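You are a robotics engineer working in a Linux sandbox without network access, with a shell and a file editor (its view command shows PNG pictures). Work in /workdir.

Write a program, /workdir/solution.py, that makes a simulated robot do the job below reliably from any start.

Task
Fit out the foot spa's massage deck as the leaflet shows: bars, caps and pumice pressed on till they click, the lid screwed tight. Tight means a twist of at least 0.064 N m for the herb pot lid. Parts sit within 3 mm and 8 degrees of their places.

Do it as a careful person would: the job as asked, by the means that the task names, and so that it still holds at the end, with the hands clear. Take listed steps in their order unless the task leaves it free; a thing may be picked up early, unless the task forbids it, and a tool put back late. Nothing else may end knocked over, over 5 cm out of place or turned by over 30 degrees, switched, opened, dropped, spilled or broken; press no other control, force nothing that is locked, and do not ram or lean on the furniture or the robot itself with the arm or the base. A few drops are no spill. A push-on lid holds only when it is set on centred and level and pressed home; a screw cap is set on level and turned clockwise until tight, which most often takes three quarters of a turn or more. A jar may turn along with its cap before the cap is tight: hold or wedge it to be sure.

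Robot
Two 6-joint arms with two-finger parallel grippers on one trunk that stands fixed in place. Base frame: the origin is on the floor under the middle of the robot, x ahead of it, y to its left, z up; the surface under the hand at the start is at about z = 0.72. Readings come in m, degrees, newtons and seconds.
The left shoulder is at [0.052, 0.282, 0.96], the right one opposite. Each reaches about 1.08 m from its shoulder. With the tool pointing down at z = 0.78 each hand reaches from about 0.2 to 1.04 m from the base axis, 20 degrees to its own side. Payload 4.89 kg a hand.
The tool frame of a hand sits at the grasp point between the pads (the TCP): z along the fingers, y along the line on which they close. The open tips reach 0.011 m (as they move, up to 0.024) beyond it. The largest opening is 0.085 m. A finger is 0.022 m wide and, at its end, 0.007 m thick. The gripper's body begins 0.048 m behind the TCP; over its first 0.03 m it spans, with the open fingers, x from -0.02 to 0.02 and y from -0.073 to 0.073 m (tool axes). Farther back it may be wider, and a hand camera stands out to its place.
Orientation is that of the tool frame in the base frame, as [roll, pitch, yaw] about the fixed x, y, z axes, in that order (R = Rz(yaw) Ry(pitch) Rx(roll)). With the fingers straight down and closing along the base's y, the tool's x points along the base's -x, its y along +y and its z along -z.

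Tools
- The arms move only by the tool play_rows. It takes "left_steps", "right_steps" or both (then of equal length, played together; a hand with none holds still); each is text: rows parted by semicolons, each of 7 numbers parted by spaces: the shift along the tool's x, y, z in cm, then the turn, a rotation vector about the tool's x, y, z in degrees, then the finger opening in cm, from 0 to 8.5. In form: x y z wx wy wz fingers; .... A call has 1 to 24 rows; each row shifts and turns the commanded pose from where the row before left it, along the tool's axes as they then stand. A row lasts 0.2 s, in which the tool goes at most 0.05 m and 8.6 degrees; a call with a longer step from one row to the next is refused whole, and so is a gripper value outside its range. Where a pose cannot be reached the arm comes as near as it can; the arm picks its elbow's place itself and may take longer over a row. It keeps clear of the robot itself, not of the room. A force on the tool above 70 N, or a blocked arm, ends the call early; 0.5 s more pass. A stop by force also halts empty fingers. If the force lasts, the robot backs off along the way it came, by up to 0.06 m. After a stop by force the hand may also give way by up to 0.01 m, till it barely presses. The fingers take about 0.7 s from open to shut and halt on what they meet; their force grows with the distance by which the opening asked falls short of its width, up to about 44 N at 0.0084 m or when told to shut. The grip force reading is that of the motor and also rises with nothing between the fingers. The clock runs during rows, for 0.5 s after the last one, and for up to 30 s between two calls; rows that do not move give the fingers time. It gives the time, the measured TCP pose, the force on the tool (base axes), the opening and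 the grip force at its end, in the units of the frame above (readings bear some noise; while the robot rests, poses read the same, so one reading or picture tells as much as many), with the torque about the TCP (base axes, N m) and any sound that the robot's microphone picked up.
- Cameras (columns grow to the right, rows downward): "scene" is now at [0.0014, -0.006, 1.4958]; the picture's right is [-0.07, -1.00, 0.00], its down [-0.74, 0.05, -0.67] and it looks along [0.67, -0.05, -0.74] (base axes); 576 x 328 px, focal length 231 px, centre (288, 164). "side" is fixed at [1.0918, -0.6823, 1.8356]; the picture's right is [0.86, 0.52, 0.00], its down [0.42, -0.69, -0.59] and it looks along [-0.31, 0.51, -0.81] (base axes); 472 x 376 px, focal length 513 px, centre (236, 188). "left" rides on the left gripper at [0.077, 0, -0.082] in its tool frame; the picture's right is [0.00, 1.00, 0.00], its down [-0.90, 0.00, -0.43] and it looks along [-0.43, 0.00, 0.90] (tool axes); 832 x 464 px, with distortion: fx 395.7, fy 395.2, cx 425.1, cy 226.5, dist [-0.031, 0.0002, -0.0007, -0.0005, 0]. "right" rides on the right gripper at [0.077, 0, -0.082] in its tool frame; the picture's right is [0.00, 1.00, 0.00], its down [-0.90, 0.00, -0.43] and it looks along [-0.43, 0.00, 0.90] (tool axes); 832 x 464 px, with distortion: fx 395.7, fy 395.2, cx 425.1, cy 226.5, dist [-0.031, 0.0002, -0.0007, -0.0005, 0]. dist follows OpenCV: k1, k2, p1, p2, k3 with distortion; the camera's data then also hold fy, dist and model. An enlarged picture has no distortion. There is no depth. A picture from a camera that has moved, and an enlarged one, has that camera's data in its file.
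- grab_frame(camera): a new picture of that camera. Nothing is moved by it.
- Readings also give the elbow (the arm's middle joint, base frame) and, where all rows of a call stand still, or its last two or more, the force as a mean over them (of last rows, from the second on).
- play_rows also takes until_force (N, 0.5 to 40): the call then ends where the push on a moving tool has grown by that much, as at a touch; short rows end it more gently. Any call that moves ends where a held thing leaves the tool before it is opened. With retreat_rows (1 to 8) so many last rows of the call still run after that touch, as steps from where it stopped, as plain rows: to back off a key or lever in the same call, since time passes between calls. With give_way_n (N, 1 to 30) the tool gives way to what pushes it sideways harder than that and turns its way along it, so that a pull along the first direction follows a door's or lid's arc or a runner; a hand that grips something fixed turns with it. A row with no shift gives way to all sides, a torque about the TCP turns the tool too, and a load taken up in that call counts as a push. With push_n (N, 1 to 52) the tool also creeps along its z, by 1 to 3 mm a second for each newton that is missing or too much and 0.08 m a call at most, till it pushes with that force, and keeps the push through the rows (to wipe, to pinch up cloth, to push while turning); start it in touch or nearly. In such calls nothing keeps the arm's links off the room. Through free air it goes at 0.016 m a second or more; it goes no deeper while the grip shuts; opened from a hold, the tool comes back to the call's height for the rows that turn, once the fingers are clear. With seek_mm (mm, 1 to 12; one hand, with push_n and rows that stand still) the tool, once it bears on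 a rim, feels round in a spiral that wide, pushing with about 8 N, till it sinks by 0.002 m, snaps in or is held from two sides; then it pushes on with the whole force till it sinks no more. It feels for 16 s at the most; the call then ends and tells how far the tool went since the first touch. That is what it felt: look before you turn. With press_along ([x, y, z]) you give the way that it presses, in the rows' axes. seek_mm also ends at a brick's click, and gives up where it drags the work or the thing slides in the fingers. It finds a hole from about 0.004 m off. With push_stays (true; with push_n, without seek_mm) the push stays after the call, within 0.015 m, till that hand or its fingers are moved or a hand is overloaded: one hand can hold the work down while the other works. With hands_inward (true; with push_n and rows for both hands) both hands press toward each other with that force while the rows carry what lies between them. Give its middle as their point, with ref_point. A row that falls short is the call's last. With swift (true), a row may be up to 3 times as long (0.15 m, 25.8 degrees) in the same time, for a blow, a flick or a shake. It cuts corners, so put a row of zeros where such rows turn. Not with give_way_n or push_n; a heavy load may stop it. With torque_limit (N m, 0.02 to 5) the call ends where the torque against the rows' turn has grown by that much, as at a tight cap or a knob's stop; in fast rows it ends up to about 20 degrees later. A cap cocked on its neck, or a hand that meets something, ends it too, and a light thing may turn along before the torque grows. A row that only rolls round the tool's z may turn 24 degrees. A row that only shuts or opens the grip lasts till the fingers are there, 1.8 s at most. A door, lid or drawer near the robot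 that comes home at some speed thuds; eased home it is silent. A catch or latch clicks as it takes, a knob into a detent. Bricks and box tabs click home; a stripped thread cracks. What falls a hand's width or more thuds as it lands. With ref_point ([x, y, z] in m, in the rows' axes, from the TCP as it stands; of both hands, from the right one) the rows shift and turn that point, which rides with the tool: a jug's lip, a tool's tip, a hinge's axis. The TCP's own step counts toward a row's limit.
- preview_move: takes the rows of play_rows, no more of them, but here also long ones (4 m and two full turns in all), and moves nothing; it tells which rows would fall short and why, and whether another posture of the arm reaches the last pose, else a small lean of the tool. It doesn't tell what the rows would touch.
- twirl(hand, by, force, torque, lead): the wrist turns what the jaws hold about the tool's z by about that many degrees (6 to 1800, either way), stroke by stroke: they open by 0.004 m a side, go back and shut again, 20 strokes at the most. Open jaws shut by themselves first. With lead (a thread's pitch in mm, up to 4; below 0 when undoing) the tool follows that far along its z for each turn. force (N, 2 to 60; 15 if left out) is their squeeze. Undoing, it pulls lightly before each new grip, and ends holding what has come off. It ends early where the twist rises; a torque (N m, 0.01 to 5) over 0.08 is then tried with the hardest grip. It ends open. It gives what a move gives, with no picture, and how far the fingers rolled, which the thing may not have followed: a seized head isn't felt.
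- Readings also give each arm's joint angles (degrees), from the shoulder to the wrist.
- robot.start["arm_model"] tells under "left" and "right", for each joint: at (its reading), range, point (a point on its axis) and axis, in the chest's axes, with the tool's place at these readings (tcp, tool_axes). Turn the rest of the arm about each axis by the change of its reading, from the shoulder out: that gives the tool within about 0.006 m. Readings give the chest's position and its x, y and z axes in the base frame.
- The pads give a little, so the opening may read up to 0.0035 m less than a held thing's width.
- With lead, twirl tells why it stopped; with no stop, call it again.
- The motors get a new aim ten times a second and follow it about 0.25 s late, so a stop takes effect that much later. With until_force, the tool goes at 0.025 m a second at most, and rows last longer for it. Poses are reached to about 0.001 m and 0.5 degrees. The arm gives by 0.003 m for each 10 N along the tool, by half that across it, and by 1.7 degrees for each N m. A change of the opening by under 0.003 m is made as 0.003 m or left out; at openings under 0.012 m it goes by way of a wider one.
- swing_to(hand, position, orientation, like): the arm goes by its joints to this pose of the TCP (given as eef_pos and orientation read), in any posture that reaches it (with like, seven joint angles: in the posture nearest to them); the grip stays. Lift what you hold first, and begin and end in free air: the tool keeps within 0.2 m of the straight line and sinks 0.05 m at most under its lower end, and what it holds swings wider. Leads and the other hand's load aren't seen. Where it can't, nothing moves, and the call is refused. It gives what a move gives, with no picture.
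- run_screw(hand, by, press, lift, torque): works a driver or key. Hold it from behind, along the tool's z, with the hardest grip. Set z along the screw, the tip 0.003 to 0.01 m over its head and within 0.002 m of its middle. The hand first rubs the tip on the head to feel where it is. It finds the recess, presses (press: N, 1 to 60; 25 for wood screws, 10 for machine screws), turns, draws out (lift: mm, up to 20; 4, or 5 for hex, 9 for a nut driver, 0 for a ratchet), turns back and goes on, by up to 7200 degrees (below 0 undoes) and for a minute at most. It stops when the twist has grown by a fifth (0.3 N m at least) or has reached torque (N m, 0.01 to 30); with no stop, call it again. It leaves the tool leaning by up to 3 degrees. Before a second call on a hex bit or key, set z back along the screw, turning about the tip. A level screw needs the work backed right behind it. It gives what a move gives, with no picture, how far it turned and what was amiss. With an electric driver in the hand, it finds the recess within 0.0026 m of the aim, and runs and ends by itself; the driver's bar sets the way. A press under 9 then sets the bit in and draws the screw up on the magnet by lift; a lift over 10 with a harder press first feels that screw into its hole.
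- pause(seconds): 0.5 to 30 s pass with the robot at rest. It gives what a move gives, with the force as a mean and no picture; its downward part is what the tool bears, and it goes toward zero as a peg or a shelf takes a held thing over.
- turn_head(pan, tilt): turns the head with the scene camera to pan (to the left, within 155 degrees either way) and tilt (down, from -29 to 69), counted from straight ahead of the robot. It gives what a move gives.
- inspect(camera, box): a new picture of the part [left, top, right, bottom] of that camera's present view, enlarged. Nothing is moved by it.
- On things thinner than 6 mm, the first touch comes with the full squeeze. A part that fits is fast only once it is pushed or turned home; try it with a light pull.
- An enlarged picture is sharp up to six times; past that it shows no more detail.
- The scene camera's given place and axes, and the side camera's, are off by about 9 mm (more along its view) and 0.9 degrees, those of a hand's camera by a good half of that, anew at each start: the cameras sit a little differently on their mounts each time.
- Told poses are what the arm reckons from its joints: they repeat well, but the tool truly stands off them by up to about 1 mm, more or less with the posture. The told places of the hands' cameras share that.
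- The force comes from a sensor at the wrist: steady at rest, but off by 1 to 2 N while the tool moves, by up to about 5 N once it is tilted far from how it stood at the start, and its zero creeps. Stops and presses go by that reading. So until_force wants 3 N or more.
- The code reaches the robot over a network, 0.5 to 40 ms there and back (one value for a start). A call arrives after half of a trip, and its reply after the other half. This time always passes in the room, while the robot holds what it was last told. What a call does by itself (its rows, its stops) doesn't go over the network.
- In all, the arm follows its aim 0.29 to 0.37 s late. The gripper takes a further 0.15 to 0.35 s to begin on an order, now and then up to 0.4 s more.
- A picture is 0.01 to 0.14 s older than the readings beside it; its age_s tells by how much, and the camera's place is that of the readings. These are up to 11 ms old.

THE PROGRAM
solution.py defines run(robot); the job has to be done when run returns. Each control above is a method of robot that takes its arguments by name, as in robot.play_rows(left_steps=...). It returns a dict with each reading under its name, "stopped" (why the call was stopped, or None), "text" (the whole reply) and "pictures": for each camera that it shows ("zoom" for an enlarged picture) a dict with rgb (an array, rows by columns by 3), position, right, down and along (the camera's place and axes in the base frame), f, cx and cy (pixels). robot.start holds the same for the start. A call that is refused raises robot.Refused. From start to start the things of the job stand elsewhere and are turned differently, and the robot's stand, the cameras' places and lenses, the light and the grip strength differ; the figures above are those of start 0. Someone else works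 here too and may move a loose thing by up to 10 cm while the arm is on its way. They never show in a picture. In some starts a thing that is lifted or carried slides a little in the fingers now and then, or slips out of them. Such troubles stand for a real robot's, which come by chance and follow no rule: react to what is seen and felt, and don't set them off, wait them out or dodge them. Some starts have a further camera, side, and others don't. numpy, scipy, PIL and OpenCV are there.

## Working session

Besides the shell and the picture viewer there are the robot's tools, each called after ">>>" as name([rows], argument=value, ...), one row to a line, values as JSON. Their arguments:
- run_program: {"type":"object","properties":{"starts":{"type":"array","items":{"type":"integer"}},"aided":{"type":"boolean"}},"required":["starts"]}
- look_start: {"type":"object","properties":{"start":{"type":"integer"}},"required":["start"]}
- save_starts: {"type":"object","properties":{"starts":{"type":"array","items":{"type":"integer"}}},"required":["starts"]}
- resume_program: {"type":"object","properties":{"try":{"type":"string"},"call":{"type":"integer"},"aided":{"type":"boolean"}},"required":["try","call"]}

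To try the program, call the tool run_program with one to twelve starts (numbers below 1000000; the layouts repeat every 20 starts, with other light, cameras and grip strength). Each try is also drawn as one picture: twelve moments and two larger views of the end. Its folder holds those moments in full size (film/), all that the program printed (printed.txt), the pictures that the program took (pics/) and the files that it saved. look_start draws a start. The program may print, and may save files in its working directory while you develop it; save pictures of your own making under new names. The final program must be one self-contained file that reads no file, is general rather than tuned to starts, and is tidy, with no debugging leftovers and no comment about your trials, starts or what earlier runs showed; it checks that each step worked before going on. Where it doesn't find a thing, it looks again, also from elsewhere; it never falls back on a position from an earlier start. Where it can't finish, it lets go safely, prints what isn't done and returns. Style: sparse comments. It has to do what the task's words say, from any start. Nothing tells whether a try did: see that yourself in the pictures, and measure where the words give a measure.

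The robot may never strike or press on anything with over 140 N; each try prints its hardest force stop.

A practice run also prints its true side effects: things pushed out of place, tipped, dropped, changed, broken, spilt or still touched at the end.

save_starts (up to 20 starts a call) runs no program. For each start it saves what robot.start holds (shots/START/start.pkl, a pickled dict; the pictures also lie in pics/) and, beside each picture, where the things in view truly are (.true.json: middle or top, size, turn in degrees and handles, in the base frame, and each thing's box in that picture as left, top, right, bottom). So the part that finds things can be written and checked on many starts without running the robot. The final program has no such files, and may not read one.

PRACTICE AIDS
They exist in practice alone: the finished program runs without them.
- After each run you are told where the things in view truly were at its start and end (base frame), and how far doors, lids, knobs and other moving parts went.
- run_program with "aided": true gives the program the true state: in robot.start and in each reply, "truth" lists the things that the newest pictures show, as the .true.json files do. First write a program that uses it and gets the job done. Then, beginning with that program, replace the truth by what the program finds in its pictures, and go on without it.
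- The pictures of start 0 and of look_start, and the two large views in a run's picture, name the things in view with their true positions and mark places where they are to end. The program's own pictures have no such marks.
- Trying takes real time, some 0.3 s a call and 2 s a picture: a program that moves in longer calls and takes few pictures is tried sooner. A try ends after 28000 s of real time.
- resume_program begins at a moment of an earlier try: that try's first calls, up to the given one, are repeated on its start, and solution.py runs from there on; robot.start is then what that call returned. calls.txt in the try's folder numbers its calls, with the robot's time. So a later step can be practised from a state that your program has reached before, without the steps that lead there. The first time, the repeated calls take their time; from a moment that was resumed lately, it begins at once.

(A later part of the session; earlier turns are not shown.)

>>> run_program(starts=[21,22,23,24,25,26,27,28])

```text
start 21: the program ran to its end; ended at 1801 s after 793 calls; force stops 0; side effects: none; picture: runs/010_start21/film.png
truly, at the start (base frame, m): ribbed roller middle [0.865, 0.305, 0.741], turned -90.0 degrees; studded roller middle [0.865, 0.185, 0.741], turned -90.0 degrees; ribbed roller middle [0.865, 0.245, 0.741], turned -90.0 degrees; ribbed roller middle [0.772, 0.275, 0.741], turned -93.0 degrees; studded roller middle [0.703, 0.31, 0.741], turned -4.0 degrees; ribbed roller middle [0.755, 0.185, 0.741], turned -90.0 degrees; heel disc middle [0.635, 0.29, 0.734], turned -83.0 degrees; toe pad middle [0.866, -0.239, 0.736], turned 83.0 degrees; heel disc middle [0.635, 0.205, 0.734], turned -89.0 degrees; toe pad middle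 [0.906, -0.301, 0.736], turned 110.0 degrees; herb basket middle [0.615, -0.252, 0.743], turned 105.0 degrees; pressed herb block middle [0.619, -0.327, 0.74], turned -29.0 degrees; keeper bar middle [0.655, 0.065, 0.733], turned -89.0 degrees; keeper bar middle [0.602, 0.065, 0.733], turned -89.0 degrees; keeper bar middle [0.602, -0.115, 0.733], turned -89.0 degrees; disc cap middle [0.644, -0.047, 0.735], turned -137.0 degrees
truly, at the end (base frame, m): ribbed roller middle [0.835, 0.046, 0.759], turned -90.0 degrees; studded roller middle [0.836, 0.0, 0.759], turned -90.0 degrees; ribbed roller middle [0.756, -0.046, 0.759], turned -90.0 degrees; ribbed roller middle [0.757, 0.046, 0.759], turned -90.0 degrees; studded roller middle [0.756, 0.0, 0.759], turned -90.0 degrees; ribbed roller middle [0.836, -0.046, 0.759], turned -90.0 degrees; heel disc middle [0.842, 0.108, 0.748], turned -83.0 degrees; toe pad middle [0.73, -0.107, 0.75], turned -90.0 degrees; heel disc middle [0.75, 0.108, 0.748], turned -89.0 degrees; toe pad middle [0.862, -0.107, 0.75], turned 90.0 degrees; herb basket middle [0.796, -0.142, 0.757], turned 105.0 degrees; pressed herb block middle [0.796, -0.142, 0.766], turned -31.0 degrees; keeper bar middle [0.796, 0.0, 0.772], turned 90.0 degrees; keeper bar middle [0.716, 0.0, 0.772], turned 90.0 degrees; keeper bar middle [0.876, 0.0, 0.772], turned -90.0 degrees; disc cap middle [0.842, 0.108, 0.763], turned -136.0 degrees
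: no herb block was found.
[1245 c588 #147]   survey m0.78 s0.52 r0.06 (796.2 0.1 729.1 | 0.0 -0.0 -0.2)
[1259 c593 #149]   survey m0.82 s0.54 r0.07 (795.5 -0.9 729.4 | -0.0 -0.0 0.3)
[1276 c601 #152]   survey m0.80 s0.51 r0.10 (796.4 0.1 729.1 | 0.0 -0.0 -0.2)
[1307 c611 #156]   survey m0.83 s0.54 r0.12 (795.5 -0.6 729.4 | 0.0 -0.0 0.3)
[1322 c616 #158] SETBACK no herb block was found
Setback: no herb block was found.
[1339 c623 #160]   survey m0.79 s0.52 r0.09 (796.3 0.1 729.1 | 0.0 -0.0 -0.2)
[1353 c628 #162]   survey m0.82 s0.54 r0.09 (795.5 -0.7 729.4 | -0.0 -0.0 0.3)
[1370 c636 #165]   survey m0.78 s0.52 r0.07 (796.3 0.1 729.1 | 0.0 -0.0 -0.2)
[1401 c646 #169]   survey m0.81 s0.54 r0.06 (795.6 -0.7 729.4 | -0.0 -0.0 0.3)
[1417 c651 #171] SETBACK no herb block was found
Setback: no herb block was found.
[1433 c658 #173]   survey m0.78 s0.53 r0.08 (796.5 -0.0 729.1 | 0.0 -0.0 -0.2)
[1447 c663 #175]   survey m0.82 s0.54 r0.07 (795.4 -0.6 729.4 | -0.0 -0.0 0.3)
[1465 c670 #177] off aim (0.7 0.8 2.1 | -0.1 0.1 -0.0)
[1466 c672 #178]   survey m0.79 s0.52 r0.06 (796.6 0.1 729.1 | 0.0 -0.0 -0.1)
[1497 c682 #182]   survey m0.80 s0.54 r0.06 (795.4 -0.7 729.4 | -0.0 -0.0 0.3)
[1512 c687 #184] SETBACK no herb block was found
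Setback: no herb block was found.
[1529 c694 #186]   survey m0.76 s0.52 r0.09 (796.4 -0.1 729.1 | 0.0 -0.0 -0.1)
[1542 c699 #188]   survey m0.81 s0.54 r0.06 (795.4 -0.8 729.4 | -0.0 -0.0 0.3)
[1560 c707 #191]   survey m0.77 s0.52 r0.09 (796.5 0.1 729.1 | 0.0 -0.0 -0.2)
[1591 c717 #195]   survey m0.82 s0.54 r0.06 (795.6 -0.9 729.4 | -0.0 -0.0 0.3)
[1606 c722 #197] SETBACK no herb block was found
Setback: no herb block was found.
[1622 c729 #199]   survey m0.78 s0.52 r0.06 (796.4 0.1 729.1 | 0.0 -0.0 -0.2)
[1636 c734 #201]   survey m0.80 s0.54 r0.09 (795.3 -0.8 729.4 | 0.0 -0.0 0.3)
[1654 c742 #204]   survey m0.77 s0.52 r0.09 (796.4 0.2 729.1 | 0.0 -0.0 -0.2)
[1685 c752 #208]   survey m0.81 s0.53 r0.07 (795.3 -0.7 729.4 | 0.0 -0.0 0.3)
[1700 c757 #210] SETBACK no herb block was found
Setback: no herb block was found.
[1716 c764 #212]   survey m0.80 s0.51 r0.08 (796.4 -0.0 729.1 | 0.0 -0.0 -0.2)
[1730 c769 #214]   survey m0.83 s0.54 r0.07 (795.4 -0.5 729.4 | -0.0 -0.0 0.3)
[1748 c777 #217]   survey m0.80 s0.52 r0.05 (796.3 0.2 729.1 | 0.0 -0.0 -0.2)
[1779 c787 #221]   survey m0.82 s0.54 r0.08 (795.5 -0.9 729.4 | -0.0 -0.0 0.3)
[1794 c792 #223] SETBACK no herb block was found
Setback: no herb block was found.
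Not fitted: herb block, lid, pumice

start 22: the program ran to its end; ended at 742 s after 389 calls; force stops 0; side effects: none; picture: runs/010_start22/film.png
truly, at the start (base frame, m): ribbed roller middle [0.815, 0.105, 0.741], turned -90.0 degrees; studded roller middle [0.825, -0.015, 0.741], turned -94.0 degrees; ribbed roller middle [0.815, 0.045, 0.741], turned -90.0 degrees; ribbed roller middle [0.705, 0.045, 0.741], turned -90.0 degrees; studded roller middle [0.705, 0.105, 0.741], turned -90.0 degrees; ribbed roller middle [0.705, -0.015, 0.741], turned -90.0 degrees; heel disc middle [0.598, 0.079, 0.734], turned 110.0 degrees; toe pad middle [0.676, -0.416, 0.736], turned 88.0 degrees; heel disc middle [0.585, 0.005, 0.734], turned -89.0 degrees; toe pad middle [0.766, -0.541, 0.736], turned -155.0 degrees; herb basket middle [0.834, -0.437, 0.743], turned 93.0 degrees; pressed herb block middle [0.654, -0.48, 0.74], turned 85.0 degrees; keeper bar middle [0.605, -0.135, 0.733], turned -89.0 degrees; keeper bar middle [0.552, -0.135, 0.733], turned -89.0 degrees; keeper bar middle [0.552, -0.315, 0.733], turned -89.0 degrees; disc cap middle [0.639, -0.03, 0.735], turned -100.0 degrees
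truly, at the end (base frame, m): ribbed roller middle [0.705, -0.154, 0.759], turned -90.0 degrees; studded roller middle [0.785, -0.201, 0.759], turned -90.0 degrees; ribbed roller middle [0.785, -0.154, 0.759], turned -90.0 degrees; ribbed roller middle [0.785, -0.246, 0.759], turned -90.0 degrees; studded roller middle [0.705, -0.2, 0.759], turned -90.0 degrees; ribbed roller middle [0.704, -0.246, 0.759], turned -90.0 degrees; heel disc middle [0.791, -0.092, 0.748], turned 95.0 degrees; toe pad middle [0.678, -0.307, 0.75], turned -90.0 degrees; heel disc middle [0.699, -0.092, 0.748], turned -89.0 degrees; toe pad middle [0.81, -0.307, 0.75], turned 89.0 degrees; herb basket middle [0.744, -0.342, 0.757], turned 93.0 degrees; pressed herb block middle [0.743, -0.342, 0.766], turned 83.0 degrees; keeper bar middle [0.825, -0.201, 0.772], turned -90.0 degrees; keeper bar middle [0.745, -0.2, 0.772], turned -91.0 degrees; keeper bar middle [0.665, -0.2, 0.772], turned -90.0 degrees; disc cap middle [0.7, -0.092, 0.763], turned -85.0 degrees
0 -38.4 | 0.0 0.0 0.0)
[ 630 c357 #81]   held m0.93 s1.00 r0.07 (-0.3 -0.1 -38.4 | -0.0 -0.0 0.0) free m0.92 s1.00 r0.07 (0.1 -0.1 -38.6 | -0.1 -1.8 0.0)  w55.6 g25
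[ 630 c357 #81]   deck m0.72 s0.17 r0.07 (744.4 -200.2 728.4 | 0.0 -0.0 0.1) at seat (-0.3 -0.0 -0.0 | 0.0 -0.0 -0.0)
[ 636 c359 #81]    ~ stopped in row 17 (right hand): touch
[ 636 c359 #81]   gap (0, 0) 5.9 (-0.5 0.3 10.4 | -0.0 -0.1 -0.2) F[ 0.1 -0.5  1.3] T[0.09 0.03 0.02] w55.6 g26
[ 638 c360 #81]    ~ stopped in row 6 (right hand): touch
[ 638 c360 #81]   gap (0, 0) 0.4 (-0.2 -0.0 4.9 | -0.1 -0.1 -0.2) F[ 0.4 -0.5  0.7] T[0.08 0.03 0.02] w55.6 g25
[ 686 c361 #81]    ~ fingers rolled: 522.0 | strokes: 6 | stopped: the twist at the wrist rose to the torque asked for
[ 686 c361 #81]   twirl (-0.6 0.1 1.7 | -0.4 -0.1 -13.2) F[ 1.  -0.2  0.6] T[0.03 0.13 0.01] w69.1 g0 {'fingers rolled': 522.0, 'strokes': 6}
[ 699 c362 #81]    ~ fingers rolled: 0.0 | strokes: 2 | stopped: the twist at the wrist rose to the torque asked for
[ 699 c362 #81]   twirl (-0.7 0.1 2.0 | -0.4 -0.0 -16.8) F[ 0.7 -0.8  0.6] T[0.11 0.08 0.  ] w68.9 g0 {'fingers rolled': 0.0, 'strokes': 2}
[ 702 c365 #82]   survey m0.78 s0.49 r0.10 (743.9 -200.1 728.4 | 0.0 0.0 -0.3)
[ 702 c365 #82]   seated lid m1.00 s1.00 r0.12 (0.6 -0.5 -0.0 | 0.0 -0.0 0.0)
[ 702 c365 #82] == right pumice (674.7 -543.5 728.4 | 0.0 0.0 0.0) -> (0.0 -141.0 54.2 | 0.0 0.0 0.0) 0
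[ 707 c368 #83] look (674.5 -543.2 728.4 | 0.0 0.0 0.0) 14.0 0 0.056
[ 712 c371 #84]   around m0.86 s1.00 r0.10 vs above (-0.0 0.2 -0.0 | -0.0 0.0 -0.0) z error -0.1
[ 714 c372 #84]   grip F[ 0.7 -0.1  1.4] T[0.   0.09 0.01] w37.5 g24
[ 714 c372 #84]   load (-0.2 0.0 -24.7 | 0.0 0.0 0.0)
[ 719 c376 #85]   held m0.83 s1.00 r0.07 (-0.1 -0.0 -24.7 | 0.0 0.0 -0.0) free m0.82 s1.00 r0.02 (0.3 -0.0 -25.2 | 0.1 -0.1 0.0)  w37.5 g24
[ 719 c376 #85]   deck m0.73 s0.17 r0.18 (743.7 -200.2 728.4 | 0.0 0.0 -0.4) at seat (-0.4 -0.2 -0.0 | 0.0 0.0 -0.1)
[ 723 c378 #85]    ~ stopped in row 10 (right hand): touch
[ 723 c378 #85]   gap (0, 0) 1.1 (0.3 0.3 2.6 | 0.0 0.1 0.2) F[ 0.5 -0.3  1.4] T[0.05 0.07 0.  ] w37.5 g24
[ 731 c383 #85]    ~ stopped in row 10 (right hand): touch
[ 731 c383 #85]   tips touch 1.5 F[ 0.4 -0.2  1.3] T[0.04 0.05 0.01] w0.0 g33
[ 733 c384 #85]    ~ heard: snap
[ 735 c385 #85]   press 30 0.2
[ 738 c388 #86]   survey m0.78 s0.48 r0.07 (744.0 -200.3 728.4 | 0.0 0.0 -0.3)
[ 738 c388 #86]   seated pumice m0.98 s0.94 r0.04 (0.8 -0.5 0.0 | -0.0 0.0 -0.0)
The deck is fitted out.

start 23: the program ran to its end; ended at 359 s after 180 calls; force stops 0; side effects: sd bar is still touched; picture: runs/010_start23/film.png
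truly, at the start (base frame, m): ribbed roller middle [0.665, 0.255, 0.741], turned -90.0 degrees; studded roller middle [0.692, 0.137, 0.741], turned -84.0 degrees; ribbed roller middle [0.665, 0.195, 0.741], turned -90.0 degrees; ribbed roller middle [0.555, 0.195, 0.741], turned -90.0 degrees; studded roller middle [0.555, 0.255, 0.741], turned -90.0 degrees; ribbed roller middle [0.555, 0.135, 0.741], turned -90.0 degrees; heel disc middle [0.476, 0.223, 0.734], turned -83.0 degrees; toe pad middle [0.522, -0.343, 0.736], turned -148.0 degrees; heel disc middle [0.435, 0.155, 0.734], turned -89.0 degrees; toe pad middle [0.681, -0.347, 0.736], turned 7.0 degrees; herb basket middle [0.679, -0.268, 0.743], turned -151.0 degrees; pressed herb block middle [0.617, -0.336, 0.74], turned 109.0 degrees; keeper bar middle [0.455, 0.015, 0.733], turned -89.0 degrees; keeper bar middle [0.402, 0.015, 0.733], turned -89.0 degrees; keeper bar middle [0.402, -0.165, 0.733], turned -89.0 degrees; disc cap middle [0.449, -0.135, 0.735], turned -161.0 degrees
truly, at the end (base frame, m): ribbed roller middle [0.634, -0.095, 0.759], turned -90.0 degrees; studded roller middle [0.554, -0.05, 0.759], turned -90.0 degrees; ribbed roller middle [0.635, -0.004, 0.759], turned -90.0 degrees; ribbed roller middle [0.555, -0.096, 0.759], turned -90.0 degrees; studded roller middle [0.635, -0.05, 0.759], turned -90.0 degrees; ribbed roller middle [0.555, -0.004, 0.759], turned -90.0 degrees; heel disc middle [0.476, 0.223, 0.734], turned -83.0 degrees; toe pad middle [0.522, -0.343, 0.736], turned -148.0 degrees; heel disc middle [0.435, 0.155, 0.734], turned -89.0 degrees; toe pad middle [0.681, -0.347, 0.736], turned 7.0 degrees; herb basket middle [0.679, -0.268, 0.743], turned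 -151.0 degrees; pressed herb block middle [0.617, -0.336, 0.74], turned 109.0 degrees; keeper bar middle [0.466, 0.025, 0.733], turned -90.0 degrees; keeper bar middle [0.464, 0.54, 1.017], turned 0.0 degrees; keeper bar middle [0.402, -0.165, 0.733], turned -89.0 degrees; disc cap middle [0.449, -0.135, 0.735], turned -161.0 degrees
8) 13.0 180 0.034
[ 269 c139 #37]   around m1.00 s0.84 r0.07 vs above (0.2 -0.2 -0.0 | 0.0 -0.0 -0.0) z error 0.7
[ 271 c140 #37]   grip F[0.7 0.1 0.2] T[ 0.01  0.09 -0.01] w16.0 g28
[ 271 c140 #37]   load (23.9 -0.0 -27.1 | 0.0 0.0 0.0)
[ 282 c145 #38]   held m0.69 s0.84 r0.09 (21.8 -0.0 -27.1 | 0.0 -0.0 -0.2) free m0.81 s0.70 r0.03 (19.6 -0.8 -16.5 | 0.1 -0.3 -0.2)  w16.0 g28
[ 282 c145 #38] SETBACK the keeper bar has slid in the fingers
Setback: the keeper bar has slid in the fingers.
[ 290 c147 #38]    ~ stopped in row 12 (left hand): touch
[ 290 c147 #38] SETBACK the hand met something on its way down
Setback: the hand met something on its way down.
[ 296 c150 #38]    ~ stopped in row 12 (left hand): touch
[ 296 c150 #38] SETBACK the hand met something on its way down
Setback: the hand met something on its way down.
[ 303 c153 #38]    ~ stopped in row 12 (left hand): touch
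[ 303 c153 #38] SETBACK the hand met something on its way down
Setback: the hand met something on its way down.
[ 309 c156 #38]    ~ stopped in row 12 (left hand): touch
[ 309 c156 #38] SETBACK the hand met something on its way down
Setback: the hand met something on its way down.
[ 315 c159 #38]    ~ stopped in row 12 (left hand): touch
[ 315 c159 #38] SETBACK the hand met something on its way down
Setback: the hand met something on its way down.
[ 321 c162 #38]    ~ stopped in row 12 (left hand): touch
[ 321 c162 #38] SETBACK the hand met something on its way down
Setback: the hand met something on its way down.
[ 327 c165 #38]    ~ stopped in row 12 (left hand): touch
[ 327 c165 #38] SETBACK the hand met something on its way down
Setback: the hand met something on its way down.
[ 333 c168 #38]    ~ stopped in row 12 (left hand): touch
[ 333 c168 #38] SETBACK the hand met something on its way down
Setback: the hand met something on its way down.
[ 339 c171 #38]    ~ stopped in row 12 (left hand): touch
[ 339 c171 #38] SETBACK the hand met something on its way down
Setback: the hand met something on its way down.
[ 346 c174 #38]    ~ stopped in row 12 (left hand): touch
[ 346 c174 #38] SETBACK the hand met something on its way down
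Setback: the hand met something on its way down.
[ 352 c177 #38]    ~ stopped in row 12 (left hand): touch
Setback: the hand met something on its way down.
[ 357 c179 #38] off aim (0.9 2.1 -2.4 | -0.3 0.1 -0.3)
Not fitted: keeper bar, keeper bar, keeper bar, heel disc, heel disc, disc cap, disc cap, toe pad, toe pad, herb basket, herb block, lid, pumice

start 24: the program ran to its end; ended at 967 s after 541 calls; force stops 0; side effects: none; picture: runs/010_start24/film.png
truly, at the start (base frame, m): ribbed roller middle [0.715, 0.155, 0.741], turned -90.0 degrees; studded roller middle [0.715, 0.035, 0.741], turned -90.0 degrees; ribbed roller middle [0.715, 0.095, 0.741], turned -90.0 degrees; ribbed roller middle [0.605, 0.095, 0.741], turned -90.0 degrees; studded roller middle [0.605, 0.155, 0.741], turned -90.0 degrees; ribbed roller middle [0.605, 0.035, 0.741], turned -90.0 degrees; heel disc middle [0.465, 0.135, 0.734], turned -27.0 degrees; toe pad middle [0.746, -0.381, 0.736], turned 82.0 degrees; heel disc middle [0.519, 0.046, 0.734], turned 157.0 degrees; toe pad middle [0.759, -0.458, 0.736], turned -116.0 degrees; herb basket middle [0.635, -0.385, 0.743], turned -86.0 degrees; pressed herb block middle [0.468, -0.39, 0.74], turned -117.0 degrees; keeper bar middle [0.505, -0.085, 0.733], turned -89.0 degrees; keeper bar middle [0.452, -0.085, 0.733], turned -89.0 degrees; keeper bar middle [0.452, -0.265, 0.733], turned -89.0 degrees; disc cap middle [0.519, -0.19, 0.735], turned 178.0 degrees
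truly, at the end (base frame, m): ribbed roller middle [0.686, -0.196, 0.759], turned -90.0 degrees; studded roller middle [0.605, -0.15, 0.759], turned -90.0 degrees; ribbed roller middle [0.686, -0.104, 0.759], turned -90.0 degrees; ribbed roller middle [0.605, -0.196, 0.759], turned -90.0 degrees; studded roller middle [0.685, -0.15, 0.759], turned -90.0 degrees; ribbed roller middle [0.606, -0.104, 0.759], turned -90.0 degrees; heel disc middle [0.465, 0.135, 0.734], turned -27.0 degrees; toe pad middle [0.746, -0.381, 0.736], turned 82.0 degrees; heel disc middle [0.519, 0.046, 0.734], turned 157.0 degrees; toe pad middle [0.759, -0.458, 0.736], turned -116.0 degrees; herb basket middle [0.635, -0.385, 0.743], turned -86.0 degrees; pressed herb block middle [0.468, -0.39, 0.74], turned -117.0 degrees; keeper bar middle [0.725, -0.15, 0.772], turned -90.0 degrees; keeper bar middle [0.456, -0.13, 0.733], turned 90.0 degrees; keeper bar middle [0.508, -0.084, 0.733], turned -88.0 degrees; disc cap middle [0.519, -0.19, 0.735], turned 178.0 degrees
seat
Setback: the keeper bar does not go into its seat.
[ 889 c494 #87]    ~ stopped in row 11 (left hand): touch
[ 895 c499 #88] == left keeper bar (506.8 -85.6 728.8 | 0.0 0.0 -88.3) -> (80.0 0.0 38.6 | 0.0 0.0 90.0) 0
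[ 898 c501 #89] look (506.8 -85.3 728.8 | 0.0 0.0 -88.3) 13.0 0 0.034
[ 903 c504 #90]   around m1.00 s0.85 r0.04 vs above (0.6 -0.1 0.0 | -0.0 -0.0 0.0) z error 1.5
[ 905 c505 #90]   grip F[0.1 0.6 0.5] T[-0.06  0.02  0.  ] w16.0 g24
[ 905 c505 #90]   load (23.0 -0.0 -26.7 | 0.0 0.0 0.0)
[ 910 c509 #91]   held m0.90 s0.79 r0.08 (23.1 -0.4 -26.7 | 0.0 -0.0 -0.0) free m0.75 s0.76 r0.03 (17.7 1.3 -10.2 | -0.2 -0.9 0.1)  w16.0 g24
[ 910 c509 #91]   deck m0.41 s0.26 r0.34 (644.4 -151.5 728.8 | -0.0 0.0 -0.0) at seat (0.0 0.2 -0.0 | -0.0 -0.0 -0.0)
[ 913 c511 #91]    ~ stopped in row 6 (left hand): touch
[ 913 c511 #91]   gap (0, 0) 8.8 (0.5 0.3 10.0 | 0.0 -0.1 -0.2) F[-0.7  0.7  1.6] T[-0.13 -0.07 -0.01] w16.0 g24
[ 915 c512 #91]    ~ stopped in row 6 (left hand): touch
[ 915 c512 #91]   gap (0, 0) 8.8 (0.2 0.3 10.0 | 0.0 -0.2 -0.2) F[-0.9  0.7  1.8] T[-0.13 -0.11 -0.01] w16.0 g24
[ 920 c515 #91]    ~ stopped in row 7 (left hand): touch
[ 920 c515 #91]   gap (1, 0) 8.8 (1.3 -0.1 10.0 | 0.1 -0.2 0.3) F[-0.1  0.3  0.5] T[-0.05 -0.04 -0.01] w16.0 g24
[ 924 c518 #91]    ~ stopped in row 7 (left hand): touch
[ 924 c518 #91]   gap (-1, 0) 8.7 (-0.7 -0.5 9.9 | -0.1 -0.0 -0.2) F[ 0.1 -0.1  1.7] T[-0.07  0.02 -0.02] w16.0 g24
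[ 929 c521 #91]    ~ stopped in row 7 (left hand): touch
[ 929 c521 #91]   gap (0, 1) 8.9 (-0.1 0.7 10.1 | -0.2 -0.1 0.2) F[0.5 0.9 1.3] T[-0.17  0.03  0.  ] w16.0 g24
[ 933 c524 #91]    ~ stopped in row 7 (left hand): touch
[ 933 c524 #91]   gap (0, -1) 8.8 (-0.0 -0.6 10.0 | -0.2 -0.1 -0.4) F[0.3 1.5 0.4] T[-0.27  0.02 -0.01] w16.0 g24
[ 938 c527 #91]    ~ stopped in row 7 (left hand): touch
[ 938 c527 #91]   gap (2, 0) 9.0 (2.0 -0.3 10.2 | 0.4 0.1 0.1) F[0.1 1.5 0.9] T[-0.31  0.06 -0.04] w16.0 g24
[ 942 c530 #91]    ~ stopped in row 7 (left hand): touch
[ 942 c530 #91]   gap (-2, 0) 8.7 (-2.4 -0.2 9.9 | -0.2 -0.1 0.1) F[1.  1.2 0.7] T[-0.21  0.1  -0.01] w16.0 g24
[ 942 c530 #91] SETBACK the keeper bar does not go into its seat
Setback: the keeper bar does not go into its seat.
[ 953 c534 #91]    ~ stopped in row 12 (left hand): touch
[ 966 c540 #92] off aim (0.7 -0.6 2.0 | 0.1 0.0 -0.3)
Not fitted: keeper bar, keeper bar, keeper bar, heel disc, heel disc, disc cap, disc cap, toe pad, toe pad, herb basket, herb block, lid, pumice

start 25: the program ran to its end; ended at 886 s after 435 calls; force stops 0; side effects: none; picture: runs/010_start25/film.png
truly, at the start (base frame, m): ribbed roller middle [0.808, 0.165, 0.741], turned -146.0 degrees; studded roller middle [0.765, 0.035, 0.741], turned -90.0 degrees; ribbed roller middle [0.765, 0.095, 0.741], turned -90.0 degrees; ribbed roller middle [0.655, 0.095, 0.741], turned -90.0 degrees; studded roller middle [0.625, 0.16, 0.741], turned 75.0 degrees; ribbed roller middle [0.655, 0.035, 0.741], turned -90.0 degrees; heel disc middle [0.535, 0.14, 0.734], turned -83.0 degrees; toe pad middle [0.748, -0.405, 0.736], turned -14.0 degrees; heel disc middle [0.525, 0.049, 0.734], turned 159.0 degrees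; toe pad middle [0.781, -0.493, 0.736], turned 91.0 degrees; herb basket middle [0.685, -0.385, 0.743], turned -86.0 degrees; pressed herb block middle [0.511, -0.467, 0.74], turned -64.0 degrees; keeper bar middle [0.555, -0.085, 0.733], turned -89.0 degrees; keeper bar middle [0.502, -0.085, 0.733], turned -89.0 degrees; keeper bar middle [0.502, -0.265, 0.733], turned -89.0 degrees; disc cap middle [0.571, -0.227, 0.735], turned 37.0 degrees
truly, at the end (base frame, m): ribbed roller middle [0.735, -0.195, 0.759], turned -90.0 degrees; studded roller middle [0.736, -0.149, 0.759], turned -91.0 degrees; ribbed roller middle [0.736, -0.103, 0.759], turned -90.0 degrees; ribbed roller middle [0.655, -0.195, 0.759], turned -90.0 degrees; studded roller middle [0.655, -0.149, 0.759], turned 90.0 degrees; ribbed roller middle [0.655, -0.102, 0.759], turned -90.0 degrees; heel disc middle [0.742, -0.041, 0.748], turned -83.0 degrees; toe pad middle [0.76, -0.255, 0.75], turned 90.0 degrees; heel disc middle [0.65, -0.04, 0.748], turned 159.0 degrees; toe pad middle [0.628, -0.255, 0.75], turned -90.0 degrees; herb basket middle [0.695, -0.29, 0.757], turned -86.0 degrees; pressed herb block middle [0.694, -0.29, 0.766], turned -64.0 degrees; keeper bar middle [0.775, -0.149, 0.772], turned 90.0 degrees; keeper bar middle [0.615, -0.148, 0.772], turned 90.0 degrees; keeper bar middle [0.695, -0.149, 0.772], turned 90.0 degrees; disc cap middle [0.649, -0.04, 0.763], turned 37.0 degrees
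.90 s1.00 r0.13 (0.1 -0.0 -37.8 | -0.0 -0.0 -0.0) free m0.90 s1.00 r0.11 (0.5 -0.1 -37.9 | -0.1 -2.2 0.0)  w55.6 g19
[ 766 c402 #88]   deck m0.80 s0.17 r0.06 (695.8 -148.2 728.7 | -0.0 0.0 -0.1) at seat (0.0 0.0 0.0 | -0.0 0.0 0.0)
[ 772 c404 #88]    ~ stopped in row 17 (right hand): touch
[ 772 c404 #88]   gap (0, 0) 5.0 (-0.3 -0.1 9.5 | 0.2 -0.0 0.1) F[0.5 0.4 0.6] T[-0.08  0.05  0.01] w55.6 g18
[ 774 c405 #88]    ~ stopped in row 9 (right hand): touch
[ 774 c405 #88]   gap (0, 0) -0.4 (-0.5 -0.3 4.1 | -0.1 0.1 0.1) F[0.  0.3 1.9] T[-0.1   0.    0.02] w55.3 g19
[ 825 c406 #88]    ~ fingers rolled: 534.0 | strokes: 6 | stopped: the twist at the wrist rose to the torque asked for
[ 825 c406 #88]   twirl (-1.0 -0.2 0.8 | -0.7 0.3 -6.3) F[ 0.5 -0.1  0.9] T[0.01 0.04 0.01] w68.9 g0 {'fingers rolled': 534.0, 'strokes': 6}
[ 838 c407 #88]    ~ fingers rolled: 0.0 | strokes: 2 | stopped: the twist at the wrist rose to the torque asked for
[ 838 c407 #88]   twirl (-1.1 -0.2 1.2 | -0.6 0.4 -14.8) F[0.  0.2 0.7] T[-0.02 -0.01  0.  ] w69.3 g0 {'fingers rolled': 0.0, 'strokes': 2}
[ 842 c410 #89]   survey m0.78 s0.49 r0.04 (695.4 -148.3 728.7 | 0.0 -0.0 -0.5)
[ 842 c410 #89]   seated lid m0.98 s1.00 r0.13 (0.5 -0.4 -0.0 | 0.0 0.0 0.0)
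[ 842 c410 #89] == right pumice (655.7 -473.8 728.7 | 0.0 0.0 -0.0) -> (0.0 -141.0 54.2 | 0.0 0.0 0.0) 0
[ 847 c413 #90] look (655.7 -473.7 728.7 | 0.0 0.0 -0.0) 14.0 0 0.056
[ 852 c416 #91]   around m0.99 s1.00 r0.07 vs above (0.0 -0.1 -0.0 | 0.0 0.0 -0.0) z error 0.0
[ 854 c417 #91]   grip F[0.5 0.4 1. ] T[-0.03  0.05  0.02] w38.1 g18
[ 854 c417 #91]   load (-0.5 -0.0 -25.3 | 0.0 0.0 0.0)
[ 859 c421 #92]   held m0.80 s1.00 r0.07 (-0.6 0.0 -25.3 | -0.0 0.0 -0.0) free m0.83 s1.00 r0.02 (-0.2 0.1 -25.8 | -0.0 0.1 -0.0)  w38.1 g18
[ 859 c421 #92]   deck m0.76 s0.17 r0.09 (695.3 -148.4 728.7 | 0.0 0.0 -0.4) at seat (-0.0 -0.1 -0.0 | 0.0 0.0 0.0)
[ 864 c423 #92]    ~ stopped in row 11 (right hand): touch
[ 864 c423 #92]   gap (0, 0) 0.9 (0.3 0.5 2.4 | 0.1 0.1 -0.1) F[0.9 0.1 2. ] T[-0.03  0.11  0.03] w38.1 g19
[ 872 c428 #92]    ~ stopped in row 9 (right hand): touch
[ 872 c428 #92]   tips touch 1.4 F[ 0.3 -0.2  1.9] T[0.02 0.01 0.04] w0.0 g22
[ 874 c429 #92]    ~ heard: snap
[ 876 c430 #92]   press 30 0.1
[ 879 c432 #92] off aim (0.2 0.1 2.1 | -0.1 0.3 0.1)
[ 881 c434 #93]   survey m0.80 s0.49 r0.06 (695.3 -148.4 728.7 | 0.0 -0.0 -0.4)
[ 881 c434 #93]   seated pumice m0.98 s0.94 r0.05 (0.6 -0.6 -0.0 | 0.0 0.0 -0.0)
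The deck is fitted out.

start 26: the program ran to its end; ended at 795 s after 389 calls; force stops 0; side effects: none; picture: runs/010_start26/film.png
truly, at the start (base frame, m): ribbed roller middle [0.765, 0.205, 0.741], turned -90.0 degrees; studded roller middle [0.765, 0.085, 0.741], turned -90.0 degrees; ribbed roller middle [0.765, 0.145, 0.741], turned -90.0 degrees; ribbed roller middle [0.655, 0.145, 0.741], turned -90.0 degrees; studded roller middle [0.655, 0.205, 0.741], turned -90.0 degrees; ribbed roller middle [0.655, 0.085, 0.741], turned -90.0 degrees; heel disc middle [0.535, 0.19, 0.734], turned -83.0 degrees; toe pad middle [0.695, -0.351, 0.736], turned -175.0 degrees; heel disc middle [0.56, 0.09, 0.734], turned 175.0 degrees; toe pad middle [0.796, -0.367, 0.736], turned 123.0 degrees; herb basket middle [0.523, -0.43, 0.743], turned 41.0 degrees; pressed herb block middle [0.504, -0.367, 0.74], turned 143.0 degrees; keeper bar middle [0.56, -0.055, 0.733], turned -95.0 degrees; keeper bar middle [0.502, -0.035, 0.733], turned -89.0 degrees; keeper bar middle [0.502, -0.215, 0.733], turned -89.0 degrees; disc cap middle [0.545, -0.176, 0.735], turned -41.0 degrees
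truly, at the end (base frame, m): ribbed roller middle [0.736, -0.146, 0.759], turned -90.0 degrees; studded roller middle [0.656, -0.1, 0.759], turned -90.0 degrees; ribbed roller middle [0.736, -0.054, 0.759], turned -90.0 degrees; ribbed roller middle [0.656, -0.146, 0.759], turned -90.0 degrees; studded roller middle [0.736, -0.101, 0.759], turned -90.0 degrees; ribbed roller middle [0.656, -0.054, 0.759], turned -90.0 degrees; heel disc middle [0.65, 0.008, 0.748], turned -84.0 degrees; toe pad middle [0.761, -0.207, 0.75], turned 90.0 degrees; heel disc middle [0.742, 0.007, 0.748], turned 175.0 degrees; toe pad middle [0.628, -0.206, 0.75], turned 90.0 degrees; herb basket middle [0.695, -0.241, 0.757], turned 40.0 degrees; pressed herb block middle [0.694, -0.24, 0.766], turned 143.0 degrees; keeper bar middle [0.775, -0.101, 0.772], turned 90.0 degrees; keeper bar middle [0.695, -0.1, 0.772], turned 90.0 degrees; keeper bar middle [0.615, -0.1, 0.772], turned 90.0 degrees; disc cap middle [0.742, 0.008, 0.763], turned -40.0 degrees
 s1.00 r0.12 vs above (-0.1 -0.2 -0.0 | 0.0 0.0 -0.0) z error -0.3
[ 676 c354 #82]   grip F[-0.1 -0.4  1.1] T[0.1  0.   0.02] w55.9 g34
[ 676 c354 #82]   load (-0.3 -0.0 -37.3 | 0.0 0.0 0.0)
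[ 680 c358 #83]   held m0.89 s1.00 r0.20 (-0.5 -0.0 -37.3 | 0.0 -0.0 -0.0) free m0.92 s1.00 r0.14 (0.3 -0.1 -37.9 | -0.2 -3.0 0.0)  w55.9 g34
[ 680 c358 #83]   deck m0.76 s0.17 r0.06 (694.8 -99.9 728.8 | 0.0 -0.0 -0.0) at seat (-0.2 0.0 -0.0 | 0.0 -0.0 -0.0)
[ 686 c360 #83]    ~ stopped in row 19 (right hand): touch
[ 686 c360 #83]   gap (0, 0) 0.3 (-0.0 -0.3 4.8 | 0.0 0.2 -0.2) F[ 0.4 -1.   0.9] T[0.08 0.1  0.02] w55.9 g34
[ 736 c361 #83]    ~ fingers rolled: 544.0 | strokes: 6 | stopped: the twist at the wrist rose to the torque asked for
[ 736 c361 #83]   twirl (-0.6 -0.3 0.6 | -0.3 0.9 -15.0) F[-0.7 -0.2 -0.2] T[ 0.04 -0.09  0.  ] w69.9 g0 {'fingers rolled': 544.0, 'strokes': 6}
[ 749 c362 #83]    ~ fingers rolled: 0.0 | strokes: 2 | stopped: the twist at the wrist rose to the torque asked for
[ 749 c362 #83]   twirl (-1.0 -0.2 1.0 | -0.3 1.0 -14.8) F[ 0.1 -0.1  0.5] T[0.03 0.04 0.  ] w68.0 g0 {'fingers rolled': 0.0, 'strokes': 2}
[ 752 c365 #84]   survey m0.73 s0.50 r0.05 (694.5 -100.2 728.8 | 0.0 -0.0 -0.3)
[ 752 c365 #84]   seated lid m0.99 s1.00 r0.10 (0.4 -0.3 -0.0 | 0.0 0.0 -0.0)
[ 752 c365 #84] == right pumice (668.8 -434.7 728.8 | 0.0 0.0 -0.0) -> (0.0 -141.0 54.2 | 0.0 0.0 0.0) 0
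[ 757 c368 #85] look (668.6 -434.6 728.8 | 0.0 0.0 -0.0) 14.0 0 0.056
[ 763 c371 #86]   around m0.94 s1.00 r0.05 vs above (0.1 0.2 -0.0 | 0.0 0.0 0.0) z error 0.3
[ 765 c372 #86]   grip F[-0.2 -0.7  1.1] T[ 0.11 -0.02  0.  ] w38.1 g25
[ 765 c372 #86]   load (-0.1 0.0 -25.8 | 0.0 0.0 0.0)
[ 770 c376 #87]   held m0.89 s1.00 r0.06 (-0.1 -0.0 -25.8 | 0.0 0.0 0.0) free m0.87 s1.00 r0.02 (0.2 -0.0 -26.3 | 0.0 -0.1 0.0)  w38.1 g26
[ 770 c376 #87]   deck m0.79 s0.18 r0.08 (694.4 -100.0 728.8 | 0.0 0.0 -0.3) at seat (-0.2 0.1 -0.0 | 0.0 0.0 -0.0)
[ 774 c378 #87]    ~ stopped in row 12 (right hand): touch
[ 774 c378 #87]   gap (0, 0) 0.7 (0.4 0.4 2.2 | -0.3 -0.3 -0.3) F[ 0.  -0.1  1.2] T[0.07 0.01 0.01] w38.1 g25
[ 783 c383 #87]    ~ stopped in row 10 (right hand): touch
[ 783 c383 #87]   tips touch 1.2 F[ 0.  -0.4  1. ] T[0.07 0.01 0.01] w0.0 g32
[ 785 c384 #87]    ~ heard: snap
[ 786 c385 #87]   press 30 -0.0
[ 790 c388 #88]   survey m0.80 s0.47 r0.07 (694.6 -99.8 728.8 | 0.0 0.0 -0.3)
[ 790 c388 #88]   seated pumice m0.98 s0.94 r0.04 (0.7 -0.6 -0.0 | 0.0 0.0 0.0)
The deck is fitted out.

start 27: the program ran to its end; ended at 360 s after 209 calls; force stops 0; side effects: none; picture: runs/010_start27/film.png
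truly, at the start (base frame, m): ribbed roller middle [0.715, 0.305, 0.741], turned -90.0 degrees; studded roller middle [0.715, 0.185, 0.741], turned -90.0 degrees; ribbed roller middle [0.715, 0.245, 0.741], turned -90.0 degrees; ribbed roller middle [0.605, 0.245, 0.741], turned -90.0 degrees; studded roller middle [0.605, 0.305, 0.741], turned -90.0 degrees; ribbed roller middle [0.605, 0.185, 0.741], turned -90.0 degrees; heel disc middle [0.498, 0.258, 0.734], turned 92.0 degrees; toe pad middle [0.752, -0.241, 0.736], turned -151.0 degrees; heel disc middle [0.471, 0.186, 0.734], turned -69.0 degrees; toe pad middle [0.66, -0.249, 0.736], turned -81.0 degrees; herb basket middle [0.554, -0.22, 0.743], turned 93.0 degrees; pressed herb block middle [0.66, -0.32, 0.74], turned 68.0 degrees; keeper bar middle [0.505, 0.065, 0.733], turned -89.0 degrees; keeper bar middle [0.449, 0.05, 0.733], turned -69.0 degrees; keeper bar middle [0.452, -0.115, 0.733], turned -89.0 degrees; disc cap middle [0.522, -0.055, 0.735], turned -30.0 degrees
truly, at the end (base frame, m): ribbed roller middle [0.686, 0.046, 0.759], turned -90.0 degrees; studded roller middle [0.605, 0.0, 0.759], turned -90.0 degrees; ribbed roller middle [0.606, 0.046, 0.759], turned -90.0 degrees; ribbed roller middle [0.685, -0.046, 0.759], turned -90.0 degrees; studded roller middle [0.686, 0.0, 0.759], turned -90.0 degrees; ribbed roller middle [0.606, -0.046, 0.759], turned -90.0 degrees; heel disc middle [0.498, 0.258, 0.734], turned 92.0 degrees; toe pad middle [0.752, -0.241, 0.736], turned -150.0 degrees; heel disc middle [0.471, 0.186, 0.734], turned -69.0 degrees; toe pad middle [0.66, -0.249, 0.736], turned -81.0 degrees; herb basket middle [0.554, -0.22, 0.743], turned 93.0 degrees; pressed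 herb block middle [0.66, -0.32, 0.74], turned 68.0 degrees; keeper bar middle [0.505, 0.065, 0.733], turned -89.0 degrees; keeper bar middle [0.449, 0.05, 0.733], turned -69.0 degrees; keeper bar middle [0.452, -0.115, 0.733], turned -89.0 degrees; disc cap middle [0.522, -0.055, 0.735], turned -30.0 degrees
r stands at another height.
[ 288 c162 #49] == left keeper bar (450.1 47.6 719.0 | 0.0 0.0 110.7) -> (80.0 0.0 38.6 | 0.0 0.0 90.0) 0
[ 291 c164 #50] look (449.2 49.9 729.0 | 0.0 0.0 110.9) 13.2 180 0.034
[ 296 c167 #51]   around m0.83 s0.88 r0.03 vs above (-1.6 -0.1 -0.0 | 0.0 -0.0 0.0) z error -4.4
[ 296 c167 #51] SETBACK the keeper bar stands at another height
Setback: the keeper bar stands at another height.
[ 300 c170 #52] == left keeper bar (449.9 48.3 724.5 | 0.0 0.0 110.8) -> (80.0 0.0 38.6 | 0.0 0.0 90.0) 0
[ 303 c172 #53] look (449.7 48.2 724.5 | 0.0 0.0 110.8) 13.2 180 0.034
[ 308 c175 #54]   around m0.86 s0.91 r0.37 vs above (-2.3 -0.1 0.0 | -0.0 0.0 -0.1) z error -6.0
[ 308 c175 #54] SETBACK the keeper bar stands at another height
Setback: the keeper bar stands at another height.
[ 312 c178 #55] == left keeper bar (450.2 47.3 718.5 | 0.0 0.0 110.8) -> (80.0 0.0 38.6 | 0.0 0.0 90.0) 0
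[ 315 c180 #56] look (448.9 50.0 729.0 | 0.0 0.0 110.9) 13.2 180 0.034
[ 320 c183 #57]   around m0.83 s0.89 r0.03 vs above (-1.6 0.2 -0.0 | 0.0 -0.0 0.0) z error -4.3
[ 320 c183 #57] SETBACK the keeper bar stands at another height
Setback: the keeper bar stands at another height.
[ 323 c186 #58] == left keeper bar (450.2 48.3 724.7 | 0.0 0.0 110.8) -> (80.0 0.0 38.6 | 0.0 0.0 90.0) 0
[ 326 c188 #59] look (449.9 48.4 724.7 | 0.0 0.0 110.9) 13.2 180 0.034
[ 331 c191 #60]   around m0.83 s0.90 r0.34 vs above (-2.3 -0.0 0.0 | -0.0 0.0 -0.1) z error -5.9
[ 331 c191 #60] SETBACK the keeper bar stands at another height
Setback: the keeper bar stands at another height.
[ 334 c194 #61] == left keeper bar (450.5 47.3 718.8 | 0.0 0.0 110.8) -> (80.0 0.0 38.6 | 0.0 0.0 90.0) 0
[ 337 c196 #62] look (449.3 50.0 729.0 | 0.0 0.0 110.9) 13.2 180 0.034
[ 342 c199 #63]   around m0.84 s0.89 r0.03 vs above (-1.6 -0.3 -0.0 | 0.0 -0.0 -0.0) z error -4.2
[ 342 c199 #63] SETBACK the keeper bar stands at another height
Setback: the keeper bar stands at another height.
[ 346 c202 #64] == left keeper bar (450.1 48.1 724.7 | 0.0 0.0 110.9) -> (80.0 0.0 38.6 | 0.0 0.0 90.0) 0
[ 349 c204 #65] look (449.7 48.6 724.7 | 0.0 0.0 110.8) 13.2 180 0.034
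[ 354 c207 #66]   around m0.83 s0.90 r0.32 vs above (-1.9 0.0 0.0 | -0.0 0.0 -0.1) z error -4.8
[ 354 c207 #66] SETBACK the keeper bar stands at another height
Setback: the keeper bar stands at another height.
Not fitted: keeper bar, keeper bar, keeper bar, heel disc, heel disc, disc cap, disc cap, toe pad, toe pad, herb basket, herb block, lid, pumice

start 28: the program ran to its end; ended at 746 s after 430 calls; force stops 0; side effects: none; picture: runs/010_start28/film.png
truly, at the start (base frame, m): ribbed roller middle [0.765, 0.255, 0.741], turned -90.0 degrees; studded roller middle [0.765, 0.135, 0.741], turned -90.0 degrees; ribbed roller middle [0.765, 0.195, 0.741], turned -90.0 degrees; ribbed roller middle [0.655, 0.195, 0.741], turned -90.0 degrees; studded roller middle [0.6, 0.413, 0.733], turned -76.0 degrees; ribbed roller middle [0.655, 0.135, 0.741], turned -90.0 degrees; heel disc middle [0.535, 0.24, 0.734], turned -83.0 degrees; toe pad middle [0.79, -0.274, 0.736], turned -5.0 degrees; heel disc middle [0.517, 0.153, 0.734], turned 54.0 degrees; toe pad middle [0.796, -0.399, 0.736], turned 66.0 degrees; herb basket middle [0.67, -0.315, 0.743], turned -177.0 degrees; pressed herb block middle [0.726, -0.343, 0.74], turned -100.0 degrees; keeper bar middle [0.544, 0.025, 0.733], turned -96.0 degrees; keeper bar middle [0.502, 0.015, 0.733], turned -89.0 degrees; keeper bar middle [0.502, -0.165, 0.733], turned -89.0 degrees; disc cap middle [0.564, -0.072, 0.735], turned -79.0 degrees
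truly, at the end (base frame, m): ribbed roller middle [0.655, -0.096, 0.759], turned -90.0 degrees; studded roller middle [0.736, -0.05, 0.759], turned -90.0 degrees; ribbed roller middle [0.736, -0.005, 0.759], turned -90.0 degrees; ribbed roller middle [0.735, -0.096, 0.759], turned -90.0 degrees; studded roller middle [0.656, -0.05, 0.759], turned -90.0 degrees; ribbed roller middle [0.656, -0.004, 0.759], turned -90.0 degrees; heel disc middle [0.535, 0.24, 0.734], turned -83.0 degrees; toe pad middle [0.79, -0.274, 0.736], turned -5.0 degrees; heel disc middle [0.517, 0.153, 0.734], turned 54.0 degrees; toe pad middle [0.796, -0.399, 0.736], turned 66.0 degrees; herb basket middle [0.67, -0.315, 0.743], turned -177.0 degrees; pressed herb block middle [0.726, -0.343, 0.74], turned -100.0 degrees; keeper bar middle [0.565, 0.046, 0.733], turned -90.0 degrees; keeper bar middle [0.509, -0.034, 0.733], turned -89.0 degrees; keeper bar middle [0.775, -0.05, 0.772], turned -90.0 degrees; disc cap middle [0.564, -0.072, 0.735], turned -79.0 degrees
~ stopped in row 7 (left hand): touch
[ 666 c382 #70]   gap (0, -1) 8.8 (0.3 -0.2 10.0 | 0.1 0.1 -0.4) F[-0.5 -0.2  1.1] T[ 0.04 -0.03  0.  ] w16.0 g24
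[ 670 c385 #70]    ~ stopped in row 7 (left hand): touch
[ 670 c385 #70]   gap (2, 0) 9.1 (1.8 -0.4 10.3 | 0.1 0.1 0.1) F[-0.6  0.2  1.4] T[ 0.04 -0.02 -0.03] w16.0 g25
[ 675 c388 #70]    ~ stopped in row 7 (left hand): touch
[ 675 c388 #70]   gap (-2, 0) 8.8 (-2.2 -0.4 10.0 | 0.1 -0.0 0.1) F[ 0.  -0.1  0.9] T[ 0.02 -0.01  0.  ] w16.0 g25
[ 675 c388 #70] SETBACK the keeper bar does not go into its seat
Setback: the keeper bar does not go into its seat.
[ 685 c392 #70]    ~ stopped in row 12 (left hand): touch
[ 691 c397 #71] == left keeper bar (509.3 -33.5 728.7 | 0.0 0.0 -89.2) -> (80.0 0.0 38.6 | 0.0 0.0 90.0) 0
[ 694 c399 #72] look (509.4 -34.3 728.7 | 0.0 0.0 -89.2) 13.0 0 0.034
[ 699 c402 #73]   around m0.91 s0.90 r0.04 vs above (-2.0 0.0 -0.0 | 0.0 -0.0 0.0) z error -5.1
[ 699 c402 #73] SETBACK the keeper bar stands at another height
Setback: the keeper bar stands at another height.
[ 703 c405 #74] == left keeper bar (509.2 -35.3 723.6 | 0.0 0.0 -89.2) -> (80.0 0.0 38.6 | 0.0 0.0 90.0) 0
[ 706 c407 #75] look (509.3 -35.1 723.6 | 0.0 0.0 -89.2) 13.0 0 0.034
[ 711 c410 #76]   around m0.91 s0.89 r0.36 vs above (-2.0 -0.0 0.0 | -0.0 0.0 -0.1) z error -5.0
[ 711 c410 #76] SETBACK the keeper bar stands at another height
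Setback: the keeper bar stands at another height.
[ 715 c413 #77] == left keeper bar (509.0 -36.0 718.6 | 0.0 0.0 -89.2) -> (80.0 0.0 38.6 | 0.0 0.0 90.0) 0
[ 717 c415 #78] look (509.0 -35.8 718.6 | 0.0 0.0 -89.2) 13.0 0 0.034
[ 722 c417 #78]    ~ stopped in row 14 (left hand): touch
[ 722 c417 #78] SETBACK a finger met something at the keeper bar
Setback: a finger met something at the keeper bar.
[ 726 c420 #79] == left keeper bar (509.3 -35.7 718.6 | 0.0 0.0 -89.1) -> (80.0 0.0 38.6 | 0.0 0.0 90.0) 0
[ 729 c422 #80] look (509.1 -35.5 718.6 | 0.0 0.0 -89.3) 13.0 0 0.034
[ 734 c424 #80]    ~ stopped in row 14 (left hand): touch
[ 734 c424 #80] SETBACK a finger met something at the keeper bar
Setback: a finger met something at the keeper bar.
[ 737 c427 #81] == left keeper bar (509.0 -36.0 718.6 | 0.0 0.0 -89.2) -> (80.0 0.0 38.6 | 0.0 0.0 90.0) 0
[ 740 c429 #82] SETBACK the keeper bar is not where it was
Setback: the keeper bar is not where it was.
Not fitted: keeper bar, keeper bar, keeper bar, heel disc, heel disc, disc cap, disc cap, toe pad, toe pad, herb basket, herb block, lid, pumice
```

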